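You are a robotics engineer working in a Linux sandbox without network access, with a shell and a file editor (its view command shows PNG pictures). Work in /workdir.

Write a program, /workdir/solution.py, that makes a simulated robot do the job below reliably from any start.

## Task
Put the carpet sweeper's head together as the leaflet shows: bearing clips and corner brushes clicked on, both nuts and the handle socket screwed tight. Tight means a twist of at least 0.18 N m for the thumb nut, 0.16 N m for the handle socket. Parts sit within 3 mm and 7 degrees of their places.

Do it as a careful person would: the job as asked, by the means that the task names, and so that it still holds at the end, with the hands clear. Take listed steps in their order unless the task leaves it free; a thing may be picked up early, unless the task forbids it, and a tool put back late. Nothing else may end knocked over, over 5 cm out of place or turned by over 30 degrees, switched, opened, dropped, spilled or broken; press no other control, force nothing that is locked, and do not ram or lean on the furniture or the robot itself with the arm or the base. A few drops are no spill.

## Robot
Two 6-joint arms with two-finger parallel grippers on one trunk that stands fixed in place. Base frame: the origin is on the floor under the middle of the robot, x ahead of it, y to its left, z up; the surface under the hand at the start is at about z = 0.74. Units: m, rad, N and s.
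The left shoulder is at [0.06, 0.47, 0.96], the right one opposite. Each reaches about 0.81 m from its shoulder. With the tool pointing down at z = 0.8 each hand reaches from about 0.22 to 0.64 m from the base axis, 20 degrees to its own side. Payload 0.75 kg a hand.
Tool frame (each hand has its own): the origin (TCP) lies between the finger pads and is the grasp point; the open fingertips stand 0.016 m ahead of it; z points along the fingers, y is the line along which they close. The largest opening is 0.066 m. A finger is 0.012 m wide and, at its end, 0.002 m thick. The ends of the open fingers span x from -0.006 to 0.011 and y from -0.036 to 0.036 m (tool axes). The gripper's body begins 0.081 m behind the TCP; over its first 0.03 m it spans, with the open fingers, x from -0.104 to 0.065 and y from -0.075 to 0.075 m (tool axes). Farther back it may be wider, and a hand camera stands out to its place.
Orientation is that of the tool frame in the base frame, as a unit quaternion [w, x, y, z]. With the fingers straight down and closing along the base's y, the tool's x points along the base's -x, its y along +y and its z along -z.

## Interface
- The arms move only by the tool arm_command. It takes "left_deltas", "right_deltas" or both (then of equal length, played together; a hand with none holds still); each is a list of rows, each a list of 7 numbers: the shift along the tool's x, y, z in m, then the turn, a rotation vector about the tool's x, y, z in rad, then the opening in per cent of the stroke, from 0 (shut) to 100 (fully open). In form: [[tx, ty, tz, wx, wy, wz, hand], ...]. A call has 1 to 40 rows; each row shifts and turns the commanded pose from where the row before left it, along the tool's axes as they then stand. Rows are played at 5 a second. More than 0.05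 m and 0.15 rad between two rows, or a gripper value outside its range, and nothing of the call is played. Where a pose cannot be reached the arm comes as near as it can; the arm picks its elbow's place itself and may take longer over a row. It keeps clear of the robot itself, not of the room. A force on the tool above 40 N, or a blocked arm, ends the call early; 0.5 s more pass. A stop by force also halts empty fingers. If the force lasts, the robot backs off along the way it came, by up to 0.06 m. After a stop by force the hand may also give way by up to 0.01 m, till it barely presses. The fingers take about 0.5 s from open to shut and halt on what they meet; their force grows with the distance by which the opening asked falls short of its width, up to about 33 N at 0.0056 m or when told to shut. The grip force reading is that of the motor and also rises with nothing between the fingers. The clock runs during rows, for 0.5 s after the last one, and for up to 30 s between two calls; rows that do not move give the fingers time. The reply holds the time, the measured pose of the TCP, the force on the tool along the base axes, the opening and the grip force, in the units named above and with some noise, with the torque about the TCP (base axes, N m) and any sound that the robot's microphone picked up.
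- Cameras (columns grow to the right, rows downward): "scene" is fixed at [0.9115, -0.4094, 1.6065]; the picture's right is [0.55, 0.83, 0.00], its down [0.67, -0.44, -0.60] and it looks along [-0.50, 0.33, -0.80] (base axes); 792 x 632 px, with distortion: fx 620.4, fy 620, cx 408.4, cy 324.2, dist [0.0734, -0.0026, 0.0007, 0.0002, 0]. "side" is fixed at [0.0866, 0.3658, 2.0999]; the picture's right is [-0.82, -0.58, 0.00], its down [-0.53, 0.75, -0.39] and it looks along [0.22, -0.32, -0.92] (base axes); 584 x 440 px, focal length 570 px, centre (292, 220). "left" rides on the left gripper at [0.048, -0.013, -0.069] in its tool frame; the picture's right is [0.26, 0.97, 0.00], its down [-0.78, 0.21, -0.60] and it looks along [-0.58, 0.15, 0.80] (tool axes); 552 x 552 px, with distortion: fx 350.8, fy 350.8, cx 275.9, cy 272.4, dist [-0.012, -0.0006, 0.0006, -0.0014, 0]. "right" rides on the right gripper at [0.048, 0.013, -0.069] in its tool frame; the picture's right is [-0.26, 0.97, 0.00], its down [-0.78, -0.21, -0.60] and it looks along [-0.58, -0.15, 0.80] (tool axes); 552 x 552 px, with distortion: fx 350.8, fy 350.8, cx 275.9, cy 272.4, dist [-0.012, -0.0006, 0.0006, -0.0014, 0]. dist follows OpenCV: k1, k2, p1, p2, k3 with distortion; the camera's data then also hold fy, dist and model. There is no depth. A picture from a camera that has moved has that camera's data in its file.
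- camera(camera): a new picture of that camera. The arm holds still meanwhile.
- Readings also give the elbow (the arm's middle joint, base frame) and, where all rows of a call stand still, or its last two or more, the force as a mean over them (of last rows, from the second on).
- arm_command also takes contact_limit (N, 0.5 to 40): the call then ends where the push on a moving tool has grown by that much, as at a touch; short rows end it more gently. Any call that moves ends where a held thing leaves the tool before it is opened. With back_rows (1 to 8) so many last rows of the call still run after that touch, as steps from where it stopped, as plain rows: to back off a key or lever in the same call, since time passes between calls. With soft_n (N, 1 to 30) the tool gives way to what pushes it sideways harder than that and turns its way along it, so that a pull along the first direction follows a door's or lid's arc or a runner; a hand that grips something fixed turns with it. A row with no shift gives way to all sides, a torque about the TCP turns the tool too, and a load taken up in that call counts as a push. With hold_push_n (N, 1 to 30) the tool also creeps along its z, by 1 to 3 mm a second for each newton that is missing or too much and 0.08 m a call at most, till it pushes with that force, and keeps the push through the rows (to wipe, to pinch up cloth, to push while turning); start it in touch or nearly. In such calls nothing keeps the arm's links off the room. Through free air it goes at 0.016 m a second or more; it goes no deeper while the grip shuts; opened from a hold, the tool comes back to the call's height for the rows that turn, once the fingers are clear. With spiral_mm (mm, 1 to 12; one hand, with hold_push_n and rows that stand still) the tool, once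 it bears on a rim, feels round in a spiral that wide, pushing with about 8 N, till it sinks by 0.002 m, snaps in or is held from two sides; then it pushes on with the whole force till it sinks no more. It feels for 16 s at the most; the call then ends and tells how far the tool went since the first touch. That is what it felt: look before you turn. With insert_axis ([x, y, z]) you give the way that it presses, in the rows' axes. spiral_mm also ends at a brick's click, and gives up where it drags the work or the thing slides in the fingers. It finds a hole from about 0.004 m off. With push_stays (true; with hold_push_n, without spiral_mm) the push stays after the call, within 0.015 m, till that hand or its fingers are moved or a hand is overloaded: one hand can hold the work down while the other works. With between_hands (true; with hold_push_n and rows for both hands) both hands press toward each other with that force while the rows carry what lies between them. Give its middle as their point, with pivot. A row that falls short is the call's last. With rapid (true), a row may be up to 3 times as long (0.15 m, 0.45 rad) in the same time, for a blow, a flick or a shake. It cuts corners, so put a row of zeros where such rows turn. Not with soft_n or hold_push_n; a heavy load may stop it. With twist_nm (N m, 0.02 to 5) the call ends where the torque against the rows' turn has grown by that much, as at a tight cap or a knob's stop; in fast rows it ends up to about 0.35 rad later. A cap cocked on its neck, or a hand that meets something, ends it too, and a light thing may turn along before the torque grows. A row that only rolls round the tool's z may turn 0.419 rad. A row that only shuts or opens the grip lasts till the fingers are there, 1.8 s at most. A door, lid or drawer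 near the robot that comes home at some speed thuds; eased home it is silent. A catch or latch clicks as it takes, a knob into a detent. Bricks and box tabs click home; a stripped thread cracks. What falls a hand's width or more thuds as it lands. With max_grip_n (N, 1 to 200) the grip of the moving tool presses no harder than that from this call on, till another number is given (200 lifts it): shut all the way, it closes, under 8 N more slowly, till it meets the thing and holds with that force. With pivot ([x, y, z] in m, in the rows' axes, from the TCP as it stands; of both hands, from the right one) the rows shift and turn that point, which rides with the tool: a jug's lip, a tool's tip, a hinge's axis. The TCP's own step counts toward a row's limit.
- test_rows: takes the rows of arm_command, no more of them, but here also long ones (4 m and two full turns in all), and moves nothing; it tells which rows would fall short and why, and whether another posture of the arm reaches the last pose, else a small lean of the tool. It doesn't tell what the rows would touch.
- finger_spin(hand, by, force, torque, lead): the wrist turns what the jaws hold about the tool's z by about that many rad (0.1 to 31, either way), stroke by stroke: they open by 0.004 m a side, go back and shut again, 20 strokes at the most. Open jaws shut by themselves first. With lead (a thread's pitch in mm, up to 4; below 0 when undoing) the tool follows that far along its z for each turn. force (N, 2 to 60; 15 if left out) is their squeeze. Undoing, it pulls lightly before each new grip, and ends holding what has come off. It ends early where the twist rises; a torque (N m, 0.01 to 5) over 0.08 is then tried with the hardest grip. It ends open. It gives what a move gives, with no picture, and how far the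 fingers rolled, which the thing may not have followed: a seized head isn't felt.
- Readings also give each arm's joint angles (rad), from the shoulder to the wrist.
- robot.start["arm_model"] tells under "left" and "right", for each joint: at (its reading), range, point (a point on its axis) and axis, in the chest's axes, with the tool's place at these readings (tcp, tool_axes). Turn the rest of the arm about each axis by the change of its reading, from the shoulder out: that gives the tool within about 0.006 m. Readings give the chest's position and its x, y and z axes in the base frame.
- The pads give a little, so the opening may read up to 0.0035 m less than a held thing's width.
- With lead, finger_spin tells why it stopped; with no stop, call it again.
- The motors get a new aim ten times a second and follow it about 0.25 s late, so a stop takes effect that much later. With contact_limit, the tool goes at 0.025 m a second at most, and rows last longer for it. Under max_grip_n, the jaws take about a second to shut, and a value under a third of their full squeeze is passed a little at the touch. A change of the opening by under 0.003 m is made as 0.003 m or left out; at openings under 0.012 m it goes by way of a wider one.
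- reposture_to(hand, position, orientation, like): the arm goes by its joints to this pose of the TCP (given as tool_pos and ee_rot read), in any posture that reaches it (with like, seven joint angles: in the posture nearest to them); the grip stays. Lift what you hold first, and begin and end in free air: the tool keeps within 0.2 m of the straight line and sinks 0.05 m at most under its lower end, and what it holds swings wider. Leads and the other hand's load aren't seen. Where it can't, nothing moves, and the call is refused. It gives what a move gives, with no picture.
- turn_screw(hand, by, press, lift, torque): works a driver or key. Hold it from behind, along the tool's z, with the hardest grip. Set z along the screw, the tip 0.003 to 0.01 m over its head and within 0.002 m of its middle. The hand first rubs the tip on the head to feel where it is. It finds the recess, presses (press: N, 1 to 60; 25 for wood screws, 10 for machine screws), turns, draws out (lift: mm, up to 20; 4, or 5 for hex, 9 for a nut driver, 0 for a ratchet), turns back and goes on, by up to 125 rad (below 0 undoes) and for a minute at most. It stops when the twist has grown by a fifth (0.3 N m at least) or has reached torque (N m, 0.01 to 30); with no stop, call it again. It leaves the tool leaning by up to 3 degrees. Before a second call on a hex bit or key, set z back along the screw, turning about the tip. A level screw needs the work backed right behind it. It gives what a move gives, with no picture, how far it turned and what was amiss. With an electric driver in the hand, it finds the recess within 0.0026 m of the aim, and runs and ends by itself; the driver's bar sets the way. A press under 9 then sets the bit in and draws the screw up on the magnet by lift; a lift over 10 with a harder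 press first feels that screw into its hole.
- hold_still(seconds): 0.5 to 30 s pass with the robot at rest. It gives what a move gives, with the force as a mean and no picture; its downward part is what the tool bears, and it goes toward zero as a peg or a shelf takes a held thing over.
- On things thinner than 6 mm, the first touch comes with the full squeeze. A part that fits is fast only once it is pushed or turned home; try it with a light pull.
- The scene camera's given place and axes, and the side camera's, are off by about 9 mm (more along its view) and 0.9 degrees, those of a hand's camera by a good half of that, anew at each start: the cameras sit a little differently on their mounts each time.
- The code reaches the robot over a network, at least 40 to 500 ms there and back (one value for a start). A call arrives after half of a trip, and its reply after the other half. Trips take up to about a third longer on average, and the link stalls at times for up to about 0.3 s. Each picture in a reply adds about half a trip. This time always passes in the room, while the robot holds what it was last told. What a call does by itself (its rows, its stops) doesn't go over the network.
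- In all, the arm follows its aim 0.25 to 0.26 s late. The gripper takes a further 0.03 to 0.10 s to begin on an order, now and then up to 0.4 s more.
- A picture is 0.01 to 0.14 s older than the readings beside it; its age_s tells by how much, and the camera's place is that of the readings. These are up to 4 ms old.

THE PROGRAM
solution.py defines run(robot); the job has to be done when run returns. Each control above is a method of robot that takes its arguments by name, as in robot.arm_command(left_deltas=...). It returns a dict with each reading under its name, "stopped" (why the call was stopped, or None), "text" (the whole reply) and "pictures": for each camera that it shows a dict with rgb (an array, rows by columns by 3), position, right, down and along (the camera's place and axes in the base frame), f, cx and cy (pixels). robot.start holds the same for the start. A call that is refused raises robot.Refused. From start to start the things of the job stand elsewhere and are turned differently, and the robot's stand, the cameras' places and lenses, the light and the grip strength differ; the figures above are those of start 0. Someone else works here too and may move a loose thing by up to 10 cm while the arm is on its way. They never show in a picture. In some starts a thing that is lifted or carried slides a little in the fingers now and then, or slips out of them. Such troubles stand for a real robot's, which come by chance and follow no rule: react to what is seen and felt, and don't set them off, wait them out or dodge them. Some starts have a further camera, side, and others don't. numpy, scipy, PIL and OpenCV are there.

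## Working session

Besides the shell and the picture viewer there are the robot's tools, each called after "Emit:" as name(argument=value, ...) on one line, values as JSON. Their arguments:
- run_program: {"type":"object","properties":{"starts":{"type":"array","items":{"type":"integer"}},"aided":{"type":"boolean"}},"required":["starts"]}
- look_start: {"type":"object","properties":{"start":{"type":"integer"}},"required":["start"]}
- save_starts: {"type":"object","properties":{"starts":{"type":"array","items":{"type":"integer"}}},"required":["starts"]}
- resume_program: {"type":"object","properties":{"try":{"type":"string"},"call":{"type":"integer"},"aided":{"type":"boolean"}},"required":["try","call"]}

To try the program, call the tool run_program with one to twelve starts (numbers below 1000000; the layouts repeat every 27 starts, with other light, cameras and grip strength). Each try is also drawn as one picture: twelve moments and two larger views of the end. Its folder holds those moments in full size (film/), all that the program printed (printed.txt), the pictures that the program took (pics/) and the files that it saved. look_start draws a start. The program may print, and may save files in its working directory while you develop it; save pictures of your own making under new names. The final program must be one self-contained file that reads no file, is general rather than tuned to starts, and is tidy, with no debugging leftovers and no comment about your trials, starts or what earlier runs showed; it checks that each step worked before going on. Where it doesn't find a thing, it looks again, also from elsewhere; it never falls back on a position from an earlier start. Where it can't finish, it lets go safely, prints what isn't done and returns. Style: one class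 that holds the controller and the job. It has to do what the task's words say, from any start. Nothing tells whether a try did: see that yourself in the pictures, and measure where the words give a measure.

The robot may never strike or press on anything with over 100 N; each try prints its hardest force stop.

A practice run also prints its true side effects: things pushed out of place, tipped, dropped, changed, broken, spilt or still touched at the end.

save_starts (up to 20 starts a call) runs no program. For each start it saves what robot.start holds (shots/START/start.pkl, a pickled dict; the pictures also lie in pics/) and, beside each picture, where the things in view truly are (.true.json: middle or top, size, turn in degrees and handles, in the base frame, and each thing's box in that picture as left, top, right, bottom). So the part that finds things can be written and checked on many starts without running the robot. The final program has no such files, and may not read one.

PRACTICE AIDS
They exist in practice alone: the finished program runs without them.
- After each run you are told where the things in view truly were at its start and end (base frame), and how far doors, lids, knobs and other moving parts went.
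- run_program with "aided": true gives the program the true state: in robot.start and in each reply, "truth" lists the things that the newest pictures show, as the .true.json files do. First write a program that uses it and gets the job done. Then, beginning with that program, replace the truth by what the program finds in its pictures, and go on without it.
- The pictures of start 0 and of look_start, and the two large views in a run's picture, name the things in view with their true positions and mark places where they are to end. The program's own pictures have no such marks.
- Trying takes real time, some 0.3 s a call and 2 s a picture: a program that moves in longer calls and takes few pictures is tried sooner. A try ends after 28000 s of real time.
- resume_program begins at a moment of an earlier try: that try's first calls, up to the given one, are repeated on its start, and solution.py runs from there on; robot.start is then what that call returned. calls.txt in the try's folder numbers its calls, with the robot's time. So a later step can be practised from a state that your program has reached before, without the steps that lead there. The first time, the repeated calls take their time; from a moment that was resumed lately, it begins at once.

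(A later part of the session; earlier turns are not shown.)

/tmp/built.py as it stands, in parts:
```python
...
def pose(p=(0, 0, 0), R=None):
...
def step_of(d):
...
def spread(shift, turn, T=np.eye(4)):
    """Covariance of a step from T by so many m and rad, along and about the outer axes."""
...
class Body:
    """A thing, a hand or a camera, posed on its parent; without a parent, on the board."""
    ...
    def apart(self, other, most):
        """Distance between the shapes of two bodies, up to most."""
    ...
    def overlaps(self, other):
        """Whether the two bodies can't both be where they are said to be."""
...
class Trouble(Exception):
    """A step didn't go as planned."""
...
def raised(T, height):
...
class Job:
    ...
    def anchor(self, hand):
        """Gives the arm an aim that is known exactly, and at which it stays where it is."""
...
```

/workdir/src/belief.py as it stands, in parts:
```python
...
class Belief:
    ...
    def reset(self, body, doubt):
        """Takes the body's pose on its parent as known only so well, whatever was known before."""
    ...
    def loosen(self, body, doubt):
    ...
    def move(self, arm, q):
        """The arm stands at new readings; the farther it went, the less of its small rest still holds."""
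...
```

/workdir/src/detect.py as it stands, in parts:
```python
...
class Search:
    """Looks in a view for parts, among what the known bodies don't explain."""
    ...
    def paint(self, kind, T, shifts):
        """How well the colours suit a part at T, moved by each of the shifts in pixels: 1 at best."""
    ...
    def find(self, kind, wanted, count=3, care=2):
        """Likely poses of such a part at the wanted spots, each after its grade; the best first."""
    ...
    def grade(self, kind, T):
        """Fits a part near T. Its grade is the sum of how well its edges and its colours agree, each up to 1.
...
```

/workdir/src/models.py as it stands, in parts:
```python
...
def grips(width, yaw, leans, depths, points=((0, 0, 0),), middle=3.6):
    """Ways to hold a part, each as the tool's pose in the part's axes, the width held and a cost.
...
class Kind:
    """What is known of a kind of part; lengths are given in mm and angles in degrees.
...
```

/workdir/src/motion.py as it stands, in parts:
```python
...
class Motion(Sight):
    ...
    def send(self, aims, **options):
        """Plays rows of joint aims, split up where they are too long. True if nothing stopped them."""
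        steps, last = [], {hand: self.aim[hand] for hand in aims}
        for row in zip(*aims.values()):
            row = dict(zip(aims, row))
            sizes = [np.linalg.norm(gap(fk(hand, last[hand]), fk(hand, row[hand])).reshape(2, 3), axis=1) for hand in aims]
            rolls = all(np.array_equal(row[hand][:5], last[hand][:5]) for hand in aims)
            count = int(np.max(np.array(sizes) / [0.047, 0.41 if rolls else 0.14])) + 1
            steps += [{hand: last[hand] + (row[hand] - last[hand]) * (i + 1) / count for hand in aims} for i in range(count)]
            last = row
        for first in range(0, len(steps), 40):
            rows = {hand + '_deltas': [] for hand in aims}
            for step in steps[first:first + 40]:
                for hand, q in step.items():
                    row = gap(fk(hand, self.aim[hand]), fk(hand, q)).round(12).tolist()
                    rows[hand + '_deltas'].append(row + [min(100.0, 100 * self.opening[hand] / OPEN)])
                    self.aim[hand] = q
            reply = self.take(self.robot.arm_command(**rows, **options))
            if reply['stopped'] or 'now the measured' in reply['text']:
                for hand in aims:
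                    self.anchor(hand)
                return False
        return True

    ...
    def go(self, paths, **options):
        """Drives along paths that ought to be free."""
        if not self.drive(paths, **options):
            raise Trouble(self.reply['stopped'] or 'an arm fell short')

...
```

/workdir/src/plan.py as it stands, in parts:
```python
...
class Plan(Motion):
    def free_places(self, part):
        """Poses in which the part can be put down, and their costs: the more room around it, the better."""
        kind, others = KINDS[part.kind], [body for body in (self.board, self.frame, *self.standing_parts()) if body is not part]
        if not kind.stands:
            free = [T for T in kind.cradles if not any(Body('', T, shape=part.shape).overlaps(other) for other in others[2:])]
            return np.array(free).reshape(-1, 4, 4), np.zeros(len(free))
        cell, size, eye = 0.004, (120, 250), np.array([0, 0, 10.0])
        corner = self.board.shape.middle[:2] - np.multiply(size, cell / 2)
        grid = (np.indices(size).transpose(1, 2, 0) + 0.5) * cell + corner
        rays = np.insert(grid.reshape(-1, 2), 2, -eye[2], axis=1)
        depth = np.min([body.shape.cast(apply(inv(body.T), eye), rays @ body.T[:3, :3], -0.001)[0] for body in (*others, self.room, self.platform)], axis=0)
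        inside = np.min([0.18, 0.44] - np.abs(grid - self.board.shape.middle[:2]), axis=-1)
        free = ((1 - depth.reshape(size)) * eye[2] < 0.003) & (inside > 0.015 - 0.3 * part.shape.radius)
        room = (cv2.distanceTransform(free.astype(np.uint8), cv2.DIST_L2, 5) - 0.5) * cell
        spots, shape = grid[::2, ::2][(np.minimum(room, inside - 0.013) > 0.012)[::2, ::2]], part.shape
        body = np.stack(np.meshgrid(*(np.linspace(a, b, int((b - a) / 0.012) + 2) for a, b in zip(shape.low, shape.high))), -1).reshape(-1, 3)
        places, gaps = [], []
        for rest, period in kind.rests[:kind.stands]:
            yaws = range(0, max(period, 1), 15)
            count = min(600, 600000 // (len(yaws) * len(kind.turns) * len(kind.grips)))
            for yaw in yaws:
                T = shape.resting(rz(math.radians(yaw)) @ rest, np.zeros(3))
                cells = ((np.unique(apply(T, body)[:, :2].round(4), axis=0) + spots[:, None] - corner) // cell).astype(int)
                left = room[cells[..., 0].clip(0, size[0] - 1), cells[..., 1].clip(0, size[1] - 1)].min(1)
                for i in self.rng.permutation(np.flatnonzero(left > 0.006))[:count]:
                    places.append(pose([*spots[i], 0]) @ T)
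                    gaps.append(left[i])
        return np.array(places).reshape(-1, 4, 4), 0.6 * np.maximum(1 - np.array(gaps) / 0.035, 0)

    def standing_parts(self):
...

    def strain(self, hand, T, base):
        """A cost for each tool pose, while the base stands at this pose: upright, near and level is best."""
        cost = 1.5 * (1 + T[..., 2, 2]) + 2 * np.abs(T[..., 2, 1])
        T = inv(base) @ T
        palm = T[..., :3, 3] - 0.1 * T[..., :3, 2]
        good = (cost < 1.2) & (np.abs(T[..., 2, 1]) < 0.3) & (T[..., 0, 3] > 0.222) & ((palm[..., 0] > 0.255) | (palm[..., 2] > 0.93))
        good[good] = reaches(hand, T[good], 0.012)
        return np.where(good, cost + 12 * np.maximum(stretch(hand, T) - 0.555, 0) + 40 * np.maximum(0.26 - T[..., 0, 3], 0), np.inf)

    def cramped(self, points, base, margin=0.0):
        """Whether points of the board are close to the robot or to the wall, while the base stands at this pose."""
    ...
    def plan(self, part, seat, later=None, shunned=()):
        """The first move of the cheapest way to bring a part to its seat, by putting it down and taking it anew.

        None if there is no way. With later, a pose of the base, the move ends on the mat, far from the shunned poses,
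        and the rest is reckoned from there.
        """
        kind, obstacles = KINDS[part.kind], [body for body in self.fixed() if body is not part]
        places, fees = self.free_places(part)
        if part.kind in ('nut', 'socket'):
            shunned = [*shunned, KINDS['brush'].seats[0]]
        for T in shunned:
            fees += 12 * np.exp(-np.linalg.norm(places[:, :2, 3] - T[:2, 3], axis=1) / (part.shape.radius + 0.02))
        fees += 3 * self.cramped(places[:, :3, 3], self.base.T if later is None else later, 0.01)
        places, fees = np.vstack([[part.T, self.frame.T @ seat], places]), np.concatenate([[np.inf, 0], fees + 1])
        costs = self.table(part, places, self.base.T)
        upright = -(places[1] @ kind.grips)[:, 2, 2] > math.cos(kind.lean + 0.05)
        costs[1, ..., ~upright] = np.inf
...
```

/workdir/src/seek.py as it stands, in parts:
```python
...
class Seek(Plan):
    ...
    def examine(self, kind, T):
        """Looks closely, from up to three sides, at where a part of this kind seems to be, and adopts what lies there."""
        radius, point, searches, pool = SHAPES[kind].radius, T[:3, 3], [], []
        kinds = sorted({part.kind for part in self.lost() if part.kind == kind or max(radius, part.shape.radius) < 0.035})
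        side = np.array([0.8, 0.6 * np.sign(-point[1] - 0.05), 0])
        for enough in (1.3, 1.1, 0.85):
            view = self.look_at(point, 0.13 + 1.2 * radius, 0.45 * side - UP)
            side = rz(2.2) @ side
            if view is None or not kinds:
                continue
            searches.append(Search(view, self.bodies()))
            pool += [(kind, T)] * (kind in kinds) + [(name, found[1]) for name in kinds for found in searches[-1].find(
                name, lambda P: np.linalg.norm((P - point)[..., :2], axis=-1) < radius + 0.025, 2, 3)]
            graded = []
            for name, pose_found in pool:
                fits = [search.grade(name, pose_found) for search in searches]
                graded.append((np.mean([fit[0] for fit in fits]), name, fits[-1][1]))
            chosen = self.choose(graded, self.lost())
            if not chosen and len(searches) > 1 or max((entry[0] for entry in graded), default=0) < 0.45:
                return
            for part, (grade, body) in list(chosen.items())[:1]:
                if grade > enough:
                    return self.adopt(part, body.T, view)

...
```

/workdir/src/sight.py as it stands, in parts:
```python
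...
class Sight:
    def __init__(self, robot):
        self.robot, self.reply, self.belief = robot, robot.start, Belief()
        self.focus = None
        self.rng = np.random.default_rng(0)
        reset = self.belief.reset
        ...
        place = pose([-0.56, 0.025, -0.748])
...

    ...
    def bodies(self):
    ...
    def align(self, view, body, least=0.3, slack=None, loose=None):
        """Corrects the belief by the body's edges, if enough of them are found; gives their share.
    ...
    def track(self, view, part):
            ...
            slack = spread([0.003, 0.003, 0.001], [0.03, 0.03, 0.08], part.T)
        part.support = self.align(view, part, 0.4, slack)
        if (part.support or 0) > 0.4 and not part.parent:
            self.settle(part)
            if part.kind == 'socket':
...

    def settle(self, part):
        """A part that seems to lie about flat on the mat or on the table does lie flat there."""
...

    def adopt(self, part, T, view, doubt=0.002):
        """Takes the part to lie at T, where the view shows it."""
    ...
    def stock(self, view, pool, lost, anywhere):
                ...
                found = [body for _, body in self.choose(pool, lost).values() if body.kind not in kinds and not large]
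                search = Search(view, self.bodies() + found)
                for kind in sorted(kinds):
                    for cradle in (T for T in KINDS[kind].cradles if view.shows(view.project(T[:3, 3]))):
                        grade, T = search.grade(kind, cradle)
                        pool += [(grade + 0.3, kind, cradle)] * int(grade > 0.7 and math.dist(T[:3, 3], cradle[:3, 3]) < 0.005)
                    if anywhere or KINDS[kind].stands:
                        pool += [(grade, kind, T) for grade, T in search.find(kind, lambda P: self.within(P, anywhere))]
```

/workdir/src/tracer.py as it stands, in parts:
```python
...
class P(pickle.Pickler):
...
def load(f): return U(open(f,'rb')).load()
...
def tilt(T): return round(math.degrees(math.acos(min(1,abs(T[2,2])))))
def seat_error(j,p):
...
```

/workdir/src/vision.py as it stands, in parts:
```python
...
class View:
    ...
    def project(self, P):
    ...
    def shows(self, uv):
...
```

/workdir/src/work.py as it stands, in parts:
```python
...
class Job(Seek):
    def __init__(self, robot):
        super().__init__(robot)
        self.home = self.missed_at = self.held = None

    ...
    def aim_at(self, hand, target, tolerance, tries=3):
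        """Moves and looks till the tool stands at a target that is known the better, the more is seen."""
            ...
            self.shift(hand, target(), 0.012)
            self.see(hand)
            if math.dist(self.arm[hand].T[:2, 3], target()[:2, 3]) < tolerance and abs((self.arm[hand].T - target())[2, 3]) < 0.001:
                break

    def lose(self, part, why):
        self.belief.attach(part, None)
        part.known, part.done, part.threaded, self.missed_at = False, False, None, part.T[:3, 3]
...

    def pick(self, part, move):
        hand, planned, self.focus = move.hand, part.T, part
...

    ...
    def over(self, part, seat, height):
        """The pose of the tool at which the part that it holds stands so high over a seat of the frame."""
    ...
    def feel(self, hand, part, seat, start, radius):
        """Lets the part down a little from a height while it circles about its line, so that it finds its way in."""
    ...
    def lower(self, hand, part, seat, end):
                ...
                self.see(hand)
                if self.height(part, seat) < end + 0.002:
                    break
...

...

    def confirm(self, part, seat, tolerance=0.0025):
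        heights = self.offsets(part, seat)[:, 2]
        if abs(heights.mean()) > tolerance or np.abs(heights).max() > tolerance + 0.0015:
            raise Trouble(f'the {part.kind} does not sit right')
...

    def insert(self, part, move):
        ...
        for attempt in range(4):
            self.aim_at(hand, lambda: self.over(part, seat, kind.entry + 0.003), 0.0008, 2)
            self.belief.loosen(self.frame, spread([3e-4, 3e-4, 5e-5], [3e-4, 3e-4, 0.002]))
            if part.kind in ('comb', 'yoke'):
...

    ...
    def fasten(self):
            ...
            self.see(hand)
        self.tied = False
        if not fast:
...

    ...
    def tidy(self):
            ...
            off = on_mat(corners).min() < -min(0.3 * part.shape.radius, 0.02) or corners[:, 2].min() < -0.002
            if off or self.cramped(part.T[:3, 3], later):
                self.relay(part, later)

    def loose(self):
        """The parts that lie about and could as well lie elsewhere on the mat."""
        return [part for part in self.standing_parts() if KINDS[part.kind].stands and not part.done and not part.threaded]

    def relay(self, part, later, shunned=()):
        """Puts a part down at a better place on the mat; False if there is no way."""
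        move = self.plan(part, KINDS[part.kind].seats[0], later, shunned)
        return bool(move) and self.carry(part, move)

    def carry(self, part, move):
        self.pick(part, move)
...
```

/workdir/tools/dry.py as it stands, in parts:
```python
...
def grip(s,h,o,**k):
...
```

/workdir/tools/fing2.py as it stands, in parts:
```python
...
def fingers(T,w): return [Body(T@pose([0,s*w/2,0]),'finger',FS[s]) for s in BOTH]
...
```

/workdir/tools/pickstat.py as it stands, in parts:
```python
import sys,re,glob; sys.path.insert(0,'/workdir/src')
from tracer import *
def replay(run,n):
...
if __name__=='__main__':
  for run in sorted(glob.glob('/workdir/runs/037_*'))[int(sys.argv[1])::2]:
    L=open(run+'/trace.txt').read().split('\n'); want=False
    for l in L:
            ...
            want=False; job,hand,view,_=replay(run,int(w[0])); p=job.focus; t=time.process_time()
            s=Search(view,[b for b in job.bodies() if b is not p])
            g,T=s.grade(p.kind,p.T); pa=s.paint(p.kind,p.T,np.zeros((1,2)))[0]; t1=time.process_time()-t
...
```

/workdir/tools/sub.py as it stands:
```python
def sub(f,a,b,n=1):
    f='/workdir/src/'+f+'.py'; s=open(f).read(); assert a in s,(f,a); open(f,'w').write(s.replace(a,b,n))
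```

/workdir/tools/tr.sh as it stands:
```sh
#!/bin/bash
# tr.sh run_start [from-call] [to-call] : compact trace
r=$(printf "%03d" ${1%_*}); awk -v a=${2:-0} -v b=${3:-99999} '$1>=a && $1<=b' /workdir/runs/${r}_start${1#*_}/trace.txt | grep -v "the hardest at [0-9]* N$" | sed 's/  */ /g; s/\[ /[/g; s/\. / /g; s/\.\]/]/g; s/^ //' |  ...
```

View /workdir/v/a.png

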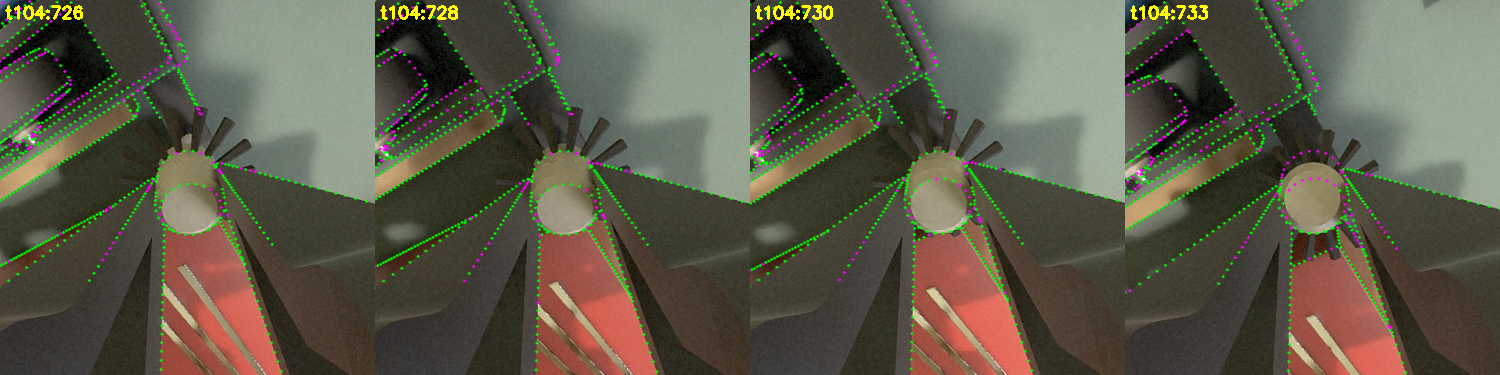

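```bash
cd /workdir; cp -r src old/src_037; python - <<'F'
import json,glob
for t in json.load(open(glob.glob('/workdir/shots/0/pics/*scene.true.json')[0]))[:30] if isinstance(json.load(open(glob.glob('/workdir/shots/0/pics/*scene.true.json')[0])),list) else json.load(open(glob.glob('/workdir/shots/0/pics/*scene.true.json')[0])).get('things',[]):
    print(t['name'],t.get('size'))
F
python - <<'F'
import sys; sys.path.insert(0,'/workdir/tools')
from sub import sub
# models
sub('models','''def grips(width, yaw, leans, depths, points=((0, 0, 0),), middle=3.6):''','''def grips(width, yaw, leans, depths, points=((0, 0, 0),), middle=3.6, cost=0.0):''')
sub('models','''width / 1000, 0.12 * i + 0.1 * math.dist(point, points[0]) / 20)''','''width / 1000, cost + 0.12 * i + math.dist(point, points[0]) / 200)''')
sub('models','''7.5, 45, grips(22, 90, 180, (6, 2.5, -0.5), [(0, 0, 5)])),''','''7.5, 45, grips(22, 90, 180, (6, 2.5, -0.5), [(0, 0, 5)]) + grips(8.8, 0, 135, (4,), [(0, 0, 5)], cost=4)),''')
sub('models','''grips(14.6, 0, 45, (-10.5,)), [(-30.5''','''grips(14.6, 0, 45, (-10.5,)) + grips(46, 90, 90, (4,), cost=4), [(-30.5''')
sub('models','''    'brush': Kind(CREAM, 24, [(0, 0, 0), (180, 0, 0), (120, 0, 360)], 1, [(-80, 127, 25.8), (-80, -127, 25.8)],
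                  11.5, 15, grips(18, 0, 45, (5, 2), [(0, 0, 4)])),''','''    'brush': Kind(CREAM, 24, [(0, 0, 0), (45, 0, 360), (120, 0, 360), (180, 0, 0)], 3, [(-80, 127, 25.8), (-80, -127, 25.8)],
                  11.5, 15, grips(18, 0, 90, (5, 2), [(0, 0, 4)]) + grips(36, 0, 180, (3,), [(0, 0, -8)], cost=4)),''')
sub('models','''    'nut': Kind(BRASS, 24, [(0, 0, 0), (90, 0, 360), (180, 0, 0)], 1, [(80, 0, 90.7), (-80, 0, 90.7)], 12.1, 0,
                grips(26, 0, 60, (3.5,), [(0, 0, 2)], 0)),''','''    'nut': Kind(BRASS, 24, [(0, 0, 0), (90, 0, 360), (40, 0, 360), (180, 0, 0)], 2, [(80, 0, 90.7), (-80, 0, 90.7)], 12.1, 0,
                grips(26, 0, 180, (3.5,), [(0, 0, 2)], 0)),''')
sub('models','''    it looks the same; it may be put down in the first so many (stands) of these ways.''','''    it looks the same; it may be put down in the first so many (stands) of these ways, if need be to tip over from there.''')
# detect
sub('detect','''    shape, rests = SHAPES[kind], KINDS[kind].rests[:KINDS[kind].stands]
    ups = np.array([rest[2] @ turn[:3, :3] for rest, _ in rests for turn in KINDS[kind].turns]).reshape(-1, 3)
''','''    shape, rests = SHAPES[kind], [rest for rest, _ in KINDS[kind].rests if KINDS[kind].stands and np.abs(rest[2]).max() > 0.9999]
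    ups = np.array([rest[2] @ turn[:3, :3] for rest in rests for turn in KINDS[kind].turns]).reshape(-1, 3)
''')
sub('detect','''    """Looks in a view for parts, among what the known bodies don't explain."""

    def __init__(self, view, bodies):
''','''    """Looks in a view for parts, among what the known bodies don't explain. Odd poses are likelier if a part has fallen."""

    def __init__(self, view, bodies, fallen=False):
        self.fallen = fallen
''')
sub('detect','''        Away from the mat's edge, lying flat is likelier than any other pose.
''','''        Away from the mat's edge, lying flat is likelier than any other pose. A nut's collar has more edges to show than its top.
''')
sub('detect','''[0.07, 0.07, 0.1], T), 0.04 if leans else 0.2)]''','''[0.07, 0.07, 0.1], T), 0.04 if leans or self.fallen and flat is None else 0.2)]''')
sub('detect','''            graded.append(((support or 0) + self.paint(kind, T, np.zeros((1, 2)))[0] - odd, T))''','''            collar = 0.1 * (kind == 'nut' and T[2, 2] < -0.7)
            graded.append(((support or 0) + self.paint(kind, T, np.zeros((1, 2)))[0] - odd + collar, T))''')
F
sed -i 's/if b is not p\])/if b is not p],len(sys.argv)>2)/' tools/pickstat.py
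cat > tools/pickshow.py <<'F'
import numpy as np,collections
R=collections.defaultdict(list)
for l in open('/workdir/v/ps.txt'):
    w=l.split()
    try:
        R[w[2]].append((float(w[6]),float(w[8]),float(w[10]),float(w[12])-float(w[10]),float(w[-1]),int(w[4])))
        if R[w[2]][-1][3]>.06: print(l.strip())
    except: print(l)
for k,v in R.items():
    v=np.array(v); print(k,len(v),'better',np.sort(v[:,3])[::-1][:4].round(2),'cpu',v[:,4].mean().round(1))
F
(OMP_NUM_THREADS=1 python tools/pickstat.py 0 f > v/ps0.txt 2>&1 &  OMP_NUM_THREADS=1 python tools/pickstat.py 1 f > v/ps1.txt 2>&1; wait); cat v/ps0.txt v/ps1.txt > v/ps.txt; python tools/pickshow.py; grep "^126.*nut" v/ps.txt
```

```text
brush roller [0.041, 0.041, 0.184]
sweeper wheel [0.046, 0.046, 0.029]
sweeper wheel [0.046, 0.046, 0.029]
fluff pan [0.137, 0.038, 0.046]
brush comb [0.138, 0.007, 0.04]
sweeper wheel [0.046, 0.046, 0.029]
sweeper wheel [0.046, 0.046, 0.029]
fluff pan [0.137, 0.038, 0.046]
brush comb [0.138, 0.007, 0.04]
sweeper hood [0.209, 0.185, 0.049]
handle yoke [0.024, 0.184, 0.034]
bearing clip [0.009, 0.022, 0.028]
corner brush [0.038, 0.038, 0.022]
thumb nut [0.027, 0.026, 0.014]
bearing clip [0.009, 0.022, 0.028]
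corner brush [0.038, 0.038, 0.022]
102 71 socket placed 1 sup 0.72 paint 0.77 grade 1.51 best 1.57 d 1 ang 180 cpu 0.3 0.6
104 791 brush placed 1 sup 0.64 paint 0.63 grade 1.27 best 1.34 d 6 ang 4 cpu 0.3 0.5
118 726 hood placed 0 sup 0.45 paint 0.32 grade 0.72 best 1.38 d 36 ang 2 cpu 0.3 0.7
126 171 nut placed 1 sup 0.73 paint 0.84 grade 1.59 best 1.70 d 1 ang 180 cpu 0.3 0.8
socket 19 better [0.06 0.05 0.05 0.04] cpu 0.6
brush 33 better [0.07 0.03 0.02 0.01] cpu 0.5
nut 37 better [0.11 0.04 0.02 0.02] cpu 0.7
roller 12 better [-0.32 -0.35 -0.45 -0.5 ] cpu 0.4
clip 65 better [0.03 0.02 0.02 0.02] cpu 0.8
wheel 40 better [0.03 0.03 0.02 0.02] cpu 0.5
pan 43 better [0.01 0.01 0.01 0.01] cpu 1.1
comb 20 better [ 0.02 -0.05 -0.05 -0.07] cpu 0.5
hood 24 better [0.66 0.01 0.   0.  ] cpu 0.7
yoke 10 better [-0.31 -0.33 -0.37 -0.38] cpu 0.8
126 127 nut placed 1 sup 0.77 paint 0.92 grade 1.67 best 1.68 d 2 ang 11 cpu 0.3 0.7
126 149 nut placed 1 sup 0.73 paint 0.85 grade 1.58 best 1.58 d 0 ang 8 cpu 0.3 0.7
126 171 nut placed 1 sup 0.73 paint 0.84 grade 1.59 best 1.70 d 1 ang 180 cpu 0.3 0.8
126 726 nut placed 1 sup 0.71 paint 0.87 grade 1.60 best 1.59 d 1 ang 0 cpu 0.3 0.6
126 850 nut placed 1 sup 0.70 paint 0.89 grade 1.59 best 1.63 d 2 ang 180 cpu 0.3 0.6
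```

```bash
cd /workdir; cat > tools/nutstat.py <<'F'
import sys,re,glob; sys.path[:0]=['/workdir/src','/workdir/tools']
from pickstat import *
for run in sorted(glob.glob('/workdir/runs/037_*'))[int(sys.argv[1])::2]:
    L=open(run+'/trace.txt').read().split('\n'); want=0
    for i,l in enumerate(L):
        w=l.split()
        if len(w)>3 and w[2]=='pick': want=3*w[3].startswith('nut')
        elif len(w)>3 and w[2]=='examine' and w[3]=='nut': want=-1; P=np.array([float(x) for x in re.findall(r'-?\d+',l.split('[')[1])])/1e3
        elif want and len(w)>2 and w[2]=='see':
            job,hand,view,_=replay(run,int(w[0])); p=job.focus if want>0 else None; ex=want<0; want=max(want-1,0)
            s=Search(view,[b for b in job.bodies() if b is not p])
            T=p.T if p else pose([P[0],P[1],.007])
            if p is None:
                f=s.find('nut',lambda Q:np.linalg.norm((Q-P)[...,:2],axis=-1)<.04,1,3)
                if not f: continue
                T=f[0][1]
            if T[2,2]<0: T=T@pose(R=rx(np.pi))
            ray=T[:3,3]-view.T[:3,3]; B=T@pose([0,0,.0038],rx(np.pi)); B[:3,3]-=ray/ray[2]*.004
            a,b=s.grade('nut',T),s.grade('nut',B)
            print(run[-3:],w[0],'ex' if ex else 'pk','tilt',tilt(T),'%.2f'%(b[0]-.1-a[0]),flush=True)
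F
(OMP_NUM_THREADS=1 python tools/nutstat.py 0 > v/ps0.txt 2>&1 &  OMP_NUM_THREADS=1 python tools/nutstat.py 1 > v/ps1.txt 2>&1; wait); cat v/ps0.txt v/ps1.txt | sort -k6 -g | awk '{a[NR]=$0} END{print NR; print a[1]; print a[int(NR/2)]; for(i=NR-24;i<=NR;i++) print a[i]}'
```

```text
144
112 858 pk tilt 0 -0.54
132 44 ex tilt 50 -0.36
103 57 ex tilt 21 -0.22
125 111 pk tilt 22 -0.22
103 180 pk tilt 15 -0.21
125 113 pk tilt 22 -0.20
112 132 pk tilt 23 -0.19
112 33 ex tilt 14 -0.18
126 131 pk tilt 17 -0.17
126 1216 ex tilt 44 -0.11
126 1998 ex tilt 48 -0.08
126 1207 ex tilt 47 -0.06
126 850 pk tilt 0 -0.05
126 1467 ex tilt 45 -0.04
126 1176 ex tilt 0 -0.03
126 167 ex tilt 0 -0.02
126 960 ex tilt 0 -0.02
126 1488 ex tilt 44 0.01
126 171 pk tilt 0 0.01
126 173 pk tilt 0 0.01
126 175 pk tilt 0 0.01
126 2016 ex tilt 45 0.01
126 2031 ex tilt 0 0.01
126 1732 ex tilt 44 0.02
126 1985 ex tilt 44 0.02
126 852 pk tilt 0 0.04
126 854 pk tilt 0 0.06
```

```bash
cd /workdir; python - <<'F'
import sys; sys.path.insert(0,'/workdir/tools')
from sub import sub
sub('detect','collar = 0.1 *','collar = 0.15 *')
# sight
sub('sight','''        self.focus = None
''','''        self.focus = self.missed_at = None
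''')
sub('work','self.home = self.missed_at = self.held = None','self.home = self.held = None')
sub('sight','''        part.support = self.align(view, part, 0.4, slack)
        if (part.support or 0) > 0.4 and not part.parent:
''','''        before, part.support = part.support, self.align(view, part, 0.4 if part.parent else 0.48, slack)
        if part.parent in self.arm.values() and (part.support or 1) < max((before or 0) - 0.1, 0.5):
            self.swivel(view, part, slack)
        if (part.support or 0) > 0.48 and not part.parent:
''')
sub('sight','''    def settle(self, part):''','''    def swivel(self, view, part, slack):
        """Looks whether a held part has swung round between the fingers."""
        pinch, others = pose([0.003, 0, 0.012]), [body for body in self.bodies() if body is not part]
        turned = [pinch @ pose(R=ry(angle)) @ inv(pinch) @ part.local for angle in (-0.7, -0.35, 0.35, 0.7)]
        fits = [view.fit(Body('', local, part.parent, part.shape), others, slack) for local in turned]
        (step, _, support), local = max(zip(fits, turned), key=lambda pair: pair[0][2] or 0)
        if (support or 0) > max(part.support + 0.08, 0.5):
            part.local = local @ step_of(step)
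            self.belief.reset(part, slack / 4 + spread(1e-4, 0.001))
            part.support = self.align(view, part, 0.4)

    def settle(self, part):''')
sub('sight','''                search = Search(view, self.bodies() + found)
''','''                search = Search(view, self.bodies() + found, self.missed_at is not None)
''')
sub('sight','''                    for cradle in (T for T in KINDS[kind].cradles if view.shows(view.project(T[:3, 3]))):
                        grade, T = search.grade(kind, cradle)
                        pool += [(grade + 0.3, kind, cradle)] * int(grade > 0.7 and math.dist(T[:3, 3], cradle[:3, 3]) < 0.005)
''','''                    for cradle in (T for T in KINDS[kind].cradles if view.shows(view.project(T[:3, 3]))):
                        grade, T = search.grade(kind, cradle)
                        if grade > 0.7 + 0.16 * search.fallen and math.dist(T[:3, 3], cradle[:3, 3]) < 0.005:
                            pool.append((grade + 0.3, kind, cradle))
                    for seat in (T for T in KINDS[kind].seats if search.fallen and view.shows(view.project(T[:3, 3]))):
                        for height in (0, KINDS[kind].entry / 2):
                            grade, T = search.grade(kind, pose([0, 0, height]) @ self.frame.T @ seat)
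                            pool.append((grade, kind, T))
''')
sub('seek','searches.append(Search(view, self.bodies()))','searches.append(Search(view, self.bodies(), self.missed_at is not None))')
# plan
sub('plan','''        cell, size, eye = 0.004''','''        others += [Body('brush', T, shape=SHAPES['brush']) for T in KINDS['brush'].seats]
        cell, size, eye = 0.004''')
sub('plan','''    def strain(self, hand, T, base):''','''    def loose(self):
        """The parts that lie about and could as well lie elsewhere."""
        return [part for part in self.standing_parts() if not part.done and not part.threaded]

    def obstructed(self, part, seat):
        """Whether a loose part lies where this one has to come down onto its seat."""
        ways = [Body('', raised(self.frame.T @ seat, height), shape=part.shape) for height in (0, 0.012, 0.024)]
        return any(body.apart(other, 0.007) < 0.007 for other in self.loose() if other is not part for body in ways)

    def strain(self, hand, T, base):''')
sub('plan','''        places, fees = self.free_places(part)
        if part.kind in''','''        if later is None and self.obstructed(part, seat):
            return None
        places, fees = self.free_places(part)
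        if part.kind in''')
sub('work','''    def loose(self):
        """The parts that lie about and could as well lie elsewhere on the mat."""
        return [part for part in self.standing_parts() if KINDS[part.kind].stands and not part.done and not part.threaded]

''','')
sub('work','''            if off or self.cramped(part.T[:3, 3], later):''','''            if KINDS[part.kind].stands and (off or self.cramped(part.T[:3, 3], later)):''')
# pick
sub('work','''        self.see(hand)
        if (part.support or 1) < 0.35:
            self.lose(part, 'is not where it was')
        if part.T[:3, 2] @ planned[:3, 2] < 0:
            raise Trouble(f'the {part.kind} lies the other way round')
''','''        self.recognise(self.see(hand), part)
        if math.dist(part.T[:3, 3], planned[:3, 3]) > 0.008 or part.T[:3, 2] @ planned[:3, 2] < 0.9:
            raise Trouble(f'the {part.kind} lies otherwise than it seemed')
''')
sub('work','''    def pick(self, part, move):''','''    def recognise(self, view, part):
        """Takes a part to lie in another pose nearby if the view speaks clearly for that. It is lost if nothing fits."""
        search = Search(view, [body for body in self.bodies() if body is not part], True)
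        rivals = search.find(part.kind, lambda P: np.linalg.norm((P - part.T[:3, 3])[..., :2], axis=-1) < part.shape.radius + 0.025, 1, 3)
        if rivals and rivals[0][0] > max(search.grade(part.kind, part.T)[0] + 0.1, 1) and view.placed:
            body = Body(part.kind, rivals[0][1], shape=part.shape)
            if not any(body.overlaps(other) for other in self.standing_parts() if other is not part):
                self.adopt(part, body.T, view)
        if (part.support or 1) < 0.48:
            self.lose(part, 'is not where it was')

    def pick(self, part, move):''')
sub('work','if self.height(part, seat) < end + 0.002:','if self.height(part, seat) < max(end + 0.002, 0.0035):')
sub('work','''        if abs(heights.mean()) > tolerance or np.abs(heights).max() > tolerance + 0.0015:''','''        if not part.clicks and (abs(heights.mean()) > tolerance or np.abs(heights).max() > tolerance + 0.0015):''')
sub('work','''            self.aim_at(hand, lambda: self.over(part, seat, kind.entry + 0.003), 0.0008, 2)
            self.belief.loosen(self.frame''','''            self.hover(part, move)
            self.belief.loosen(self.frame''')
sub('work','''            self.aim_at(hand, lambda: self.over(part, seat, kind.entry + 0.003), 0.0008, 2)
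            self.feel(''','''            self.hover(part, move)
            self.feel(''')
sub('work','''    def confirm(self''','''    def hover(self, part, move):
        """Holds the part right over where it first meets its seat."""
        if part.local[2, :3] @ move.grip[:3, 2] < 0.96:
            raise Trouble(f'the {part.kind} has turned in the fingers')
        self.aim_at(move.hand, lambda: self.over(part, move.seat, KINDS[part.kind].entry + 0.003), 0.0008, 2)

    def confirm(self''')
sub('motion',"raise Trouble(self.reply['stopped'] or 'an arm fell short')","raise Trouble(self.halt)")
sub('motion',"""                for hand in aims:
                    self.anchor(hand)
                return False""","""                self.halt = reply['stopped'] or 'an arm fell short'
                for hand in aims:
                    self.anchor(hand)
                return False""")
sub('motion',"self.tied = False","self.tied, self.halt = False, None")
F
grep -n "clicks" src/*.py | grep -v tracer; grep -h "heard" runs/037*/trace.txt | sed 's/.*heard/heard/' | cut -c1-60 | sort | uniq -c
```

```text
src/models.py:162:        self.support, self.threaded, self.sense, self.clicks = None, None, 0.0, 0
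src/sight.py:39:        """Counts the clicks that the part in focus makes."""
src/sight.py:41:            self.focus.clicks += sum(reply['text'].partition('heard:')[2].count(sound) for sound in ('snap', 'click'))
src/work.py:64:        part.clicks = 0
src/work.py:140:            if sum(part.clicks for part in parts) < len(parts) and felt[hand] < 34:
src/work.py:142:        return sum(part.clicks for part in parts) >= len(parts)
src/work.py:157:        if not part.clicks and (abs(heights.mean()) > tolerance or np.abs(heights).max() > tolerance + 0.0015):
src/work.py:490:        left = [part.kind for part in self.parts if not part.done or part.kind in ('clip', 'brush') and not part.clicks]
     40 heard: snap
```

```bash
cd /workdir; python - <<'F'
import glob,re,collections,numpy as np
R=collections.defaultdict(list)
for run in sorted(glob.glob('/workdir/runs/037_*')+glob.glob('/workdir/runs/033_*')):
    want=False
    for l in open(run+'/trace.txt'):
        w=l.split()
        if len(w)>2 and w[2]=='release': want='SEAT' in l
        elif want and len(w)>2 and w[2]=='see':
            want=False; m=re.search(r'(\w+) s([\d.]+) err \[([^\]]*)\] \[([^\]]*)\]',l)
            if m: R[m[1]].append([float(m[2]),*map(float,m[3].split()),*map(float,m[4].split())])
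for k,v in R.items():
    v=np.array(v); print(k,len(v),'sup',np.sort(v[:,0])[[0,1,2,len(v)//2]],'xy max',np.sort(np.abs(v[:,1:3]).max(1))[-3:],'z',np.sort(v[:,3])[[0,1,len(v)//2,-2,-1]],'tilt',np.sort(np.abs(v[:,4:6]).max(1))[-2:])
F
```

```text
roller 19 sup [0.72 0.73 0.73 0.75] xy max [3.3 3.6 3.6] z [-0.9 -0.6 -0.4  1.4  1.4] tilt [0.8 0.9]
clip 37 sup [0.77 0.77 0.78 0.81] xy max [0.6 0.7 0.8] z [-1.8 -1.3 -0.2  0.7  0.7] tilt [0.9 1.1]
wheel 72 sup [0.52 0.53 0.54 0.61] xy max [0.8 0.8 1.6] z [-0.2 -0.2  0.3  1.   1.2] tilt [1.5 2.2]
pan 34 sup [0.57 0.6  0.6  0.65] xy max [1.8 1.9 2.1] z [-0.9 -0.4  0.   0.4  0.5] tilt [4.  4.9]
comb 34 sup [0.75 0.77 0.78 0.83] xy max [1.7 1.8 1.9] z [-0.5 -0.2  0.4  1.5  1.5] tilt [3.5 4.1]
brush 33 sup [0.65 0.66 0.66 0.7 ] xy max [0.8 0.8 0.9] z [0.7 0.7 1.5 2.1 3.6] tilt [2.4 2.6]
hood 16 sup [0.78 0.79 0.79 0.8 ] xy max [1.2 1.4 1.7] z [-0.4 -0.4 -0.   0.3  0.4] tilt [0.4 0.5]
yoke 16 sup [0.73 0.73 0.74 0.76] xy max [0.7 0.8 1.5] z [-0.2 -0.   0.4  0.8  0.9] tilt [0.4 0.4]
```

```bash
cd /workdir; for r in runs/037_* runs/033_*; do echo -n "${r:5} "; grep -A6 "release roller.*SEAT" $r/trace.txt | grep " see " | tail -1 | sed 's/  */ /g' | cut -c1-100; done; python - <<'F'
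import sys,glob,os; sys.path.insert(0,'/workdir/src')
from tracer import *
for run in sorted(glob.glob('/workdir/runs/037_*')):
    L=open(run+'/trace.txt').read().split('\n')
    c=[int(l.split()[0]) for l in L if '== step 16 ' in l][0]
    out=None
    for n in range(c,c-150,-1):
        if os.path.exists(f'{run}/snap/{n}.pkl'):
            j,h,p,t=load(f'{run}/snap/{n}.pkl')
            r=[x for x in t if 'roller' in x['name']]; w=[x for x in t if 'wheel' in x['name']]
            if r and len(w)==4:
                W=np.array([x['centre'] for x in w]); b=[p for p in j.parts if p.kind=='roller'][0]
                print(run[-3:],n,'truth roller-wheels',((r[0]['centre']-W.mean(0))*1e3).round(1),'belief',seat_error(j,b)); break
F
```

```text
037_start102  172 310 see r b0.70 f0.64 roller s0.78 err [-0.1 -2.3 -0.4] [ 0.2 0.2 -0. ]
037_start103  250 385 see r b0.71 f0.62 roller s0.74 err [ 0.6 -2.2 1. ] [0.2 0. 0.1]
037_start104  319 471 see r b0.72 f0.65 roller s0.80 err [ 0.8 -0.3 1.1] [-0.1 0.2 0.2]
037_start112  216 373 see r b0.66 f0.66 roller s0.72 err [-0.2 -2. -0.6] [ 0.4 -0. 0. ]
037_start118  205 328 see r b0.00 f0.62 roller s0.74 err [-0.1 -1.4 -0.3] [0.3 0.3 0. ]
037_start125  176 282 see r b0.66 f0.62 roller s0.76 err [-0.7 -3.6 -0.4] [ 0.8 0.5 -0. ]
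037_start126  238 420 see r b0.69 f0.67 roller s0.74 err [-0.3 -0.4 -0.4] [0.3 0. 0.1]
037_start127  162 311 see r b0.70 f0.67 roller s0.75 err [-0.6 -0.8 0.7] [ 0.2 0.4 -0.1]
037_start132  225 435 see r b0.67 f0.67 roller s0.84 err [ 0.2 -0.8 1.4] [-0.2 -0.1 -0.3]
037_start134  179 260 see r b0.60 f0.64 roller s0.74 err [-0.6 -2.1 -0.6] [0.4 0.3 0.1]
033_start101  197 324 see r b0.69 f0.65 roller s0.74 err [-0.2 -0.8 -0.4] [ 0.3 0.2 -0. ]
033_start102 033_start103  239 400 see r b0.66 f0.60 roller s0.73 err [-0.2 -0.7 -0.6] [0.5 0. 0.1]
033_start104  254 390 see r b0.76 f0.65 roller s0.75 err [ 0.8 -0.7 1.4] [-0.8 -0.1 0. ]
033_start106  232 343 see r b0.71 f0.67 roller s0.82 err [-0.2 -1.6 -0.5] [0.4 0.1 0. ]
033_start109  215 344 see r b0.72 f0.64 roller s0.76 err [ 0.1 -3.3 -0.4] [ 0.7 0.1 -0.3]
033_start110  227 361 see r b0.72 f0.66 roller s0.75 err [-0.5 -2.1 -0.1] [ 0. 0.3 -0.1] pan:0.37
033_start111  215 387 see r b0.67 f0.63 roller s0.73 err [-1.1 -1.4 -0.3] [ 0.2 0.1 -0.3]
033_start114  233 353 see r b0.70 f0.66 roller s0.74 err [-0.3 -0.9 -0.5] [0.4 0.1 0.1]
033_start116  181 309 see r b0.74 f0.62 roller s0.78 err [-0.8 -3.6 -0.9] [ 0.9 0.5 -0.1]
102 571 truth roller-wheels [ 0.3 -0.8  0. ] belief [ 0.4 -1.3 -0.8] [-0.2  0.1  0.3]
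103 602 truth roller-wheels [1. 0. 0.] belief [ 0.9  0.  -0.7] [-0.1 -0.2 -0.2]
104 862 truth roller-wheels [-0.  2.  0.] belief [ 0.3  1.8 -0.3] [-0.1  0.1  0.1]
112 628 truth roller-wheels [ 0.3 -1.5  0. ] belief [ 0.1 -0.9 -0.6] [-0.1 -0.3  0.1]
118 671 truth roller-wheels [0.5 0.3 0. ] belief [ 0.1  0.4 -0.7] [-0.1  0.  -0.1]
125 546 truth roller-wheels [ 0.5 -1.3  0. ] belief [-0.1 -1.7 -0.4] [0.1 0.5 0.1]
126 621 truth roller-wheels [-1.   1.2  0. ] belief [-0.   1.3 -0.3] [-0.  -0.3  0. ]
127 588 truth roller-wheels [-0.5  2.   0. ] belief [-0.1  1.  -0.5] [0.1 0.3 0.1]
132 644 truth roller-wheels [0.7 1.7 0. ] belief [ 0.7  1.5 -0.5] [ 0.  -0.1 -0.2]
134 575 truth roller-wheels [-0.3 -0.5  0. ] belief [-0.1 -0.9 -0.4] [0.1 0.  0.1]
```

```bash
cd /workdir; W=150 tools/tr.sh 37_125 155 177 | grep "see\|release\|pick"; python tools/snap.py -n 3 -s 520 37_125:162,176,180 2>&1 | tail -1
```

```text
156 256 see r b0.72 f0.67 roller s0.83 [59.7 -310.2 24.6] t0 wheel:0.44
158 258 see r b0.74 f0.66 roller s0.85 [59.6 -310.2 24.7] t0
160 259 see r b0.74 f0.68 roller s0.86 [59.6 -310.2 24.7] t0
162 261 see r b0.74 f0.69 roller s0.87 [59.6 -310.2 24.7] t0
168 273 see r b0.74 f0.68 roller s0.67 err [-0.6 0.1 37.8] [-0 0.2 0.3] in hand [3.4 0 10.8]
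170 275 see r b0.69 f0.66 roller s0.52 err [-0.3 -0.5 12.5] [-0 0.3 0.1] in hand [3.6 -0 10.8]
173 278 see r b0.67 f0.64 roller s0.81 err [-0.8 -3.1 -0.5] [0.6 0.4 -0.1] in hand [4.5 -0 10.6]
173 278 release roller@[-1 -3 27]t1 r>[-0 -0 27]SEAT 
176 282 see r b0.66 f0.62 roller s0.76 err [-0.7 -3.6 -0.4] [0.8 0.5 -0 ]
176 282 pick clip@[-86 -181 4]t90 r>[54 -170 4]
FileNotFoundError: [Errno 2] No such file or directory: '/workdir/runs/037_start125/snap/180.pkl'
```

```bash
cd /workdir; W=150 tools/tr.sh 37_125 168 176;  python tools/snap.py -n 2 -s 750 37_125:162,170,173,176 2>&1 | tail -1
```

```text
168 273 see r b0.74 f0.68 roller s0.67 err [-0.6 0.1 37.8] [-0 0.2 0.3] in hand [3.4 0 10.8]
169 275 shift r miss [-0.3 -0.4 -0.8] F [1 1 2] w39.3 [-0.4 -0.4 12.7] [-0 0.3 0.2]
170 275 see r b0.69 f0.66 roller s0.52 err [-0.3 -0.5 12.5] [-0 0.3 0.1] in hand [3.6 -0 10.8]
171 277 shift r miss [-0.3 -0.5 -1.4] F [4 2 4] w39.3 [-0.4 -0.5 5.1] [0.1 0.1 -0.1]
172 278 shift r miss [-1 -1.9 0 ] F [-3 -3 8] w39.3 [-1.1 -2 -0.8] [-0.2 0.4 -0.2]
173 278 see r b0.67 f0.64 roller s0.81 err [-0.8 -3.1 -0.5] [0.6 0.4 -0.1] in hand [4.5 -0 10.6]
173 278 release roller@[-1 -3 27]t1 r>[-0 -0 27]SEAT 
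174 280 grip r 50.0 -> 50.3
175 282 shift r miss [-0.5 0 0.1] F [-2 -2 -6] w50.3 
176 282 see r b0.66 f0.62 roller s0.76 err [-0.7 -3.6 -0.4] [0.8 0.5 -0 ]
176 282 == step 4 call 176
176 282 install clip [0 72 42]
176 282 plan clip@[-86 -181 4]t90 r>[54 -170 4] lean 0 0 goal tilt 90 cpu 0.9
176 282 pick clip@[-86 -181 4]t90 r>[54 -170 4]
```

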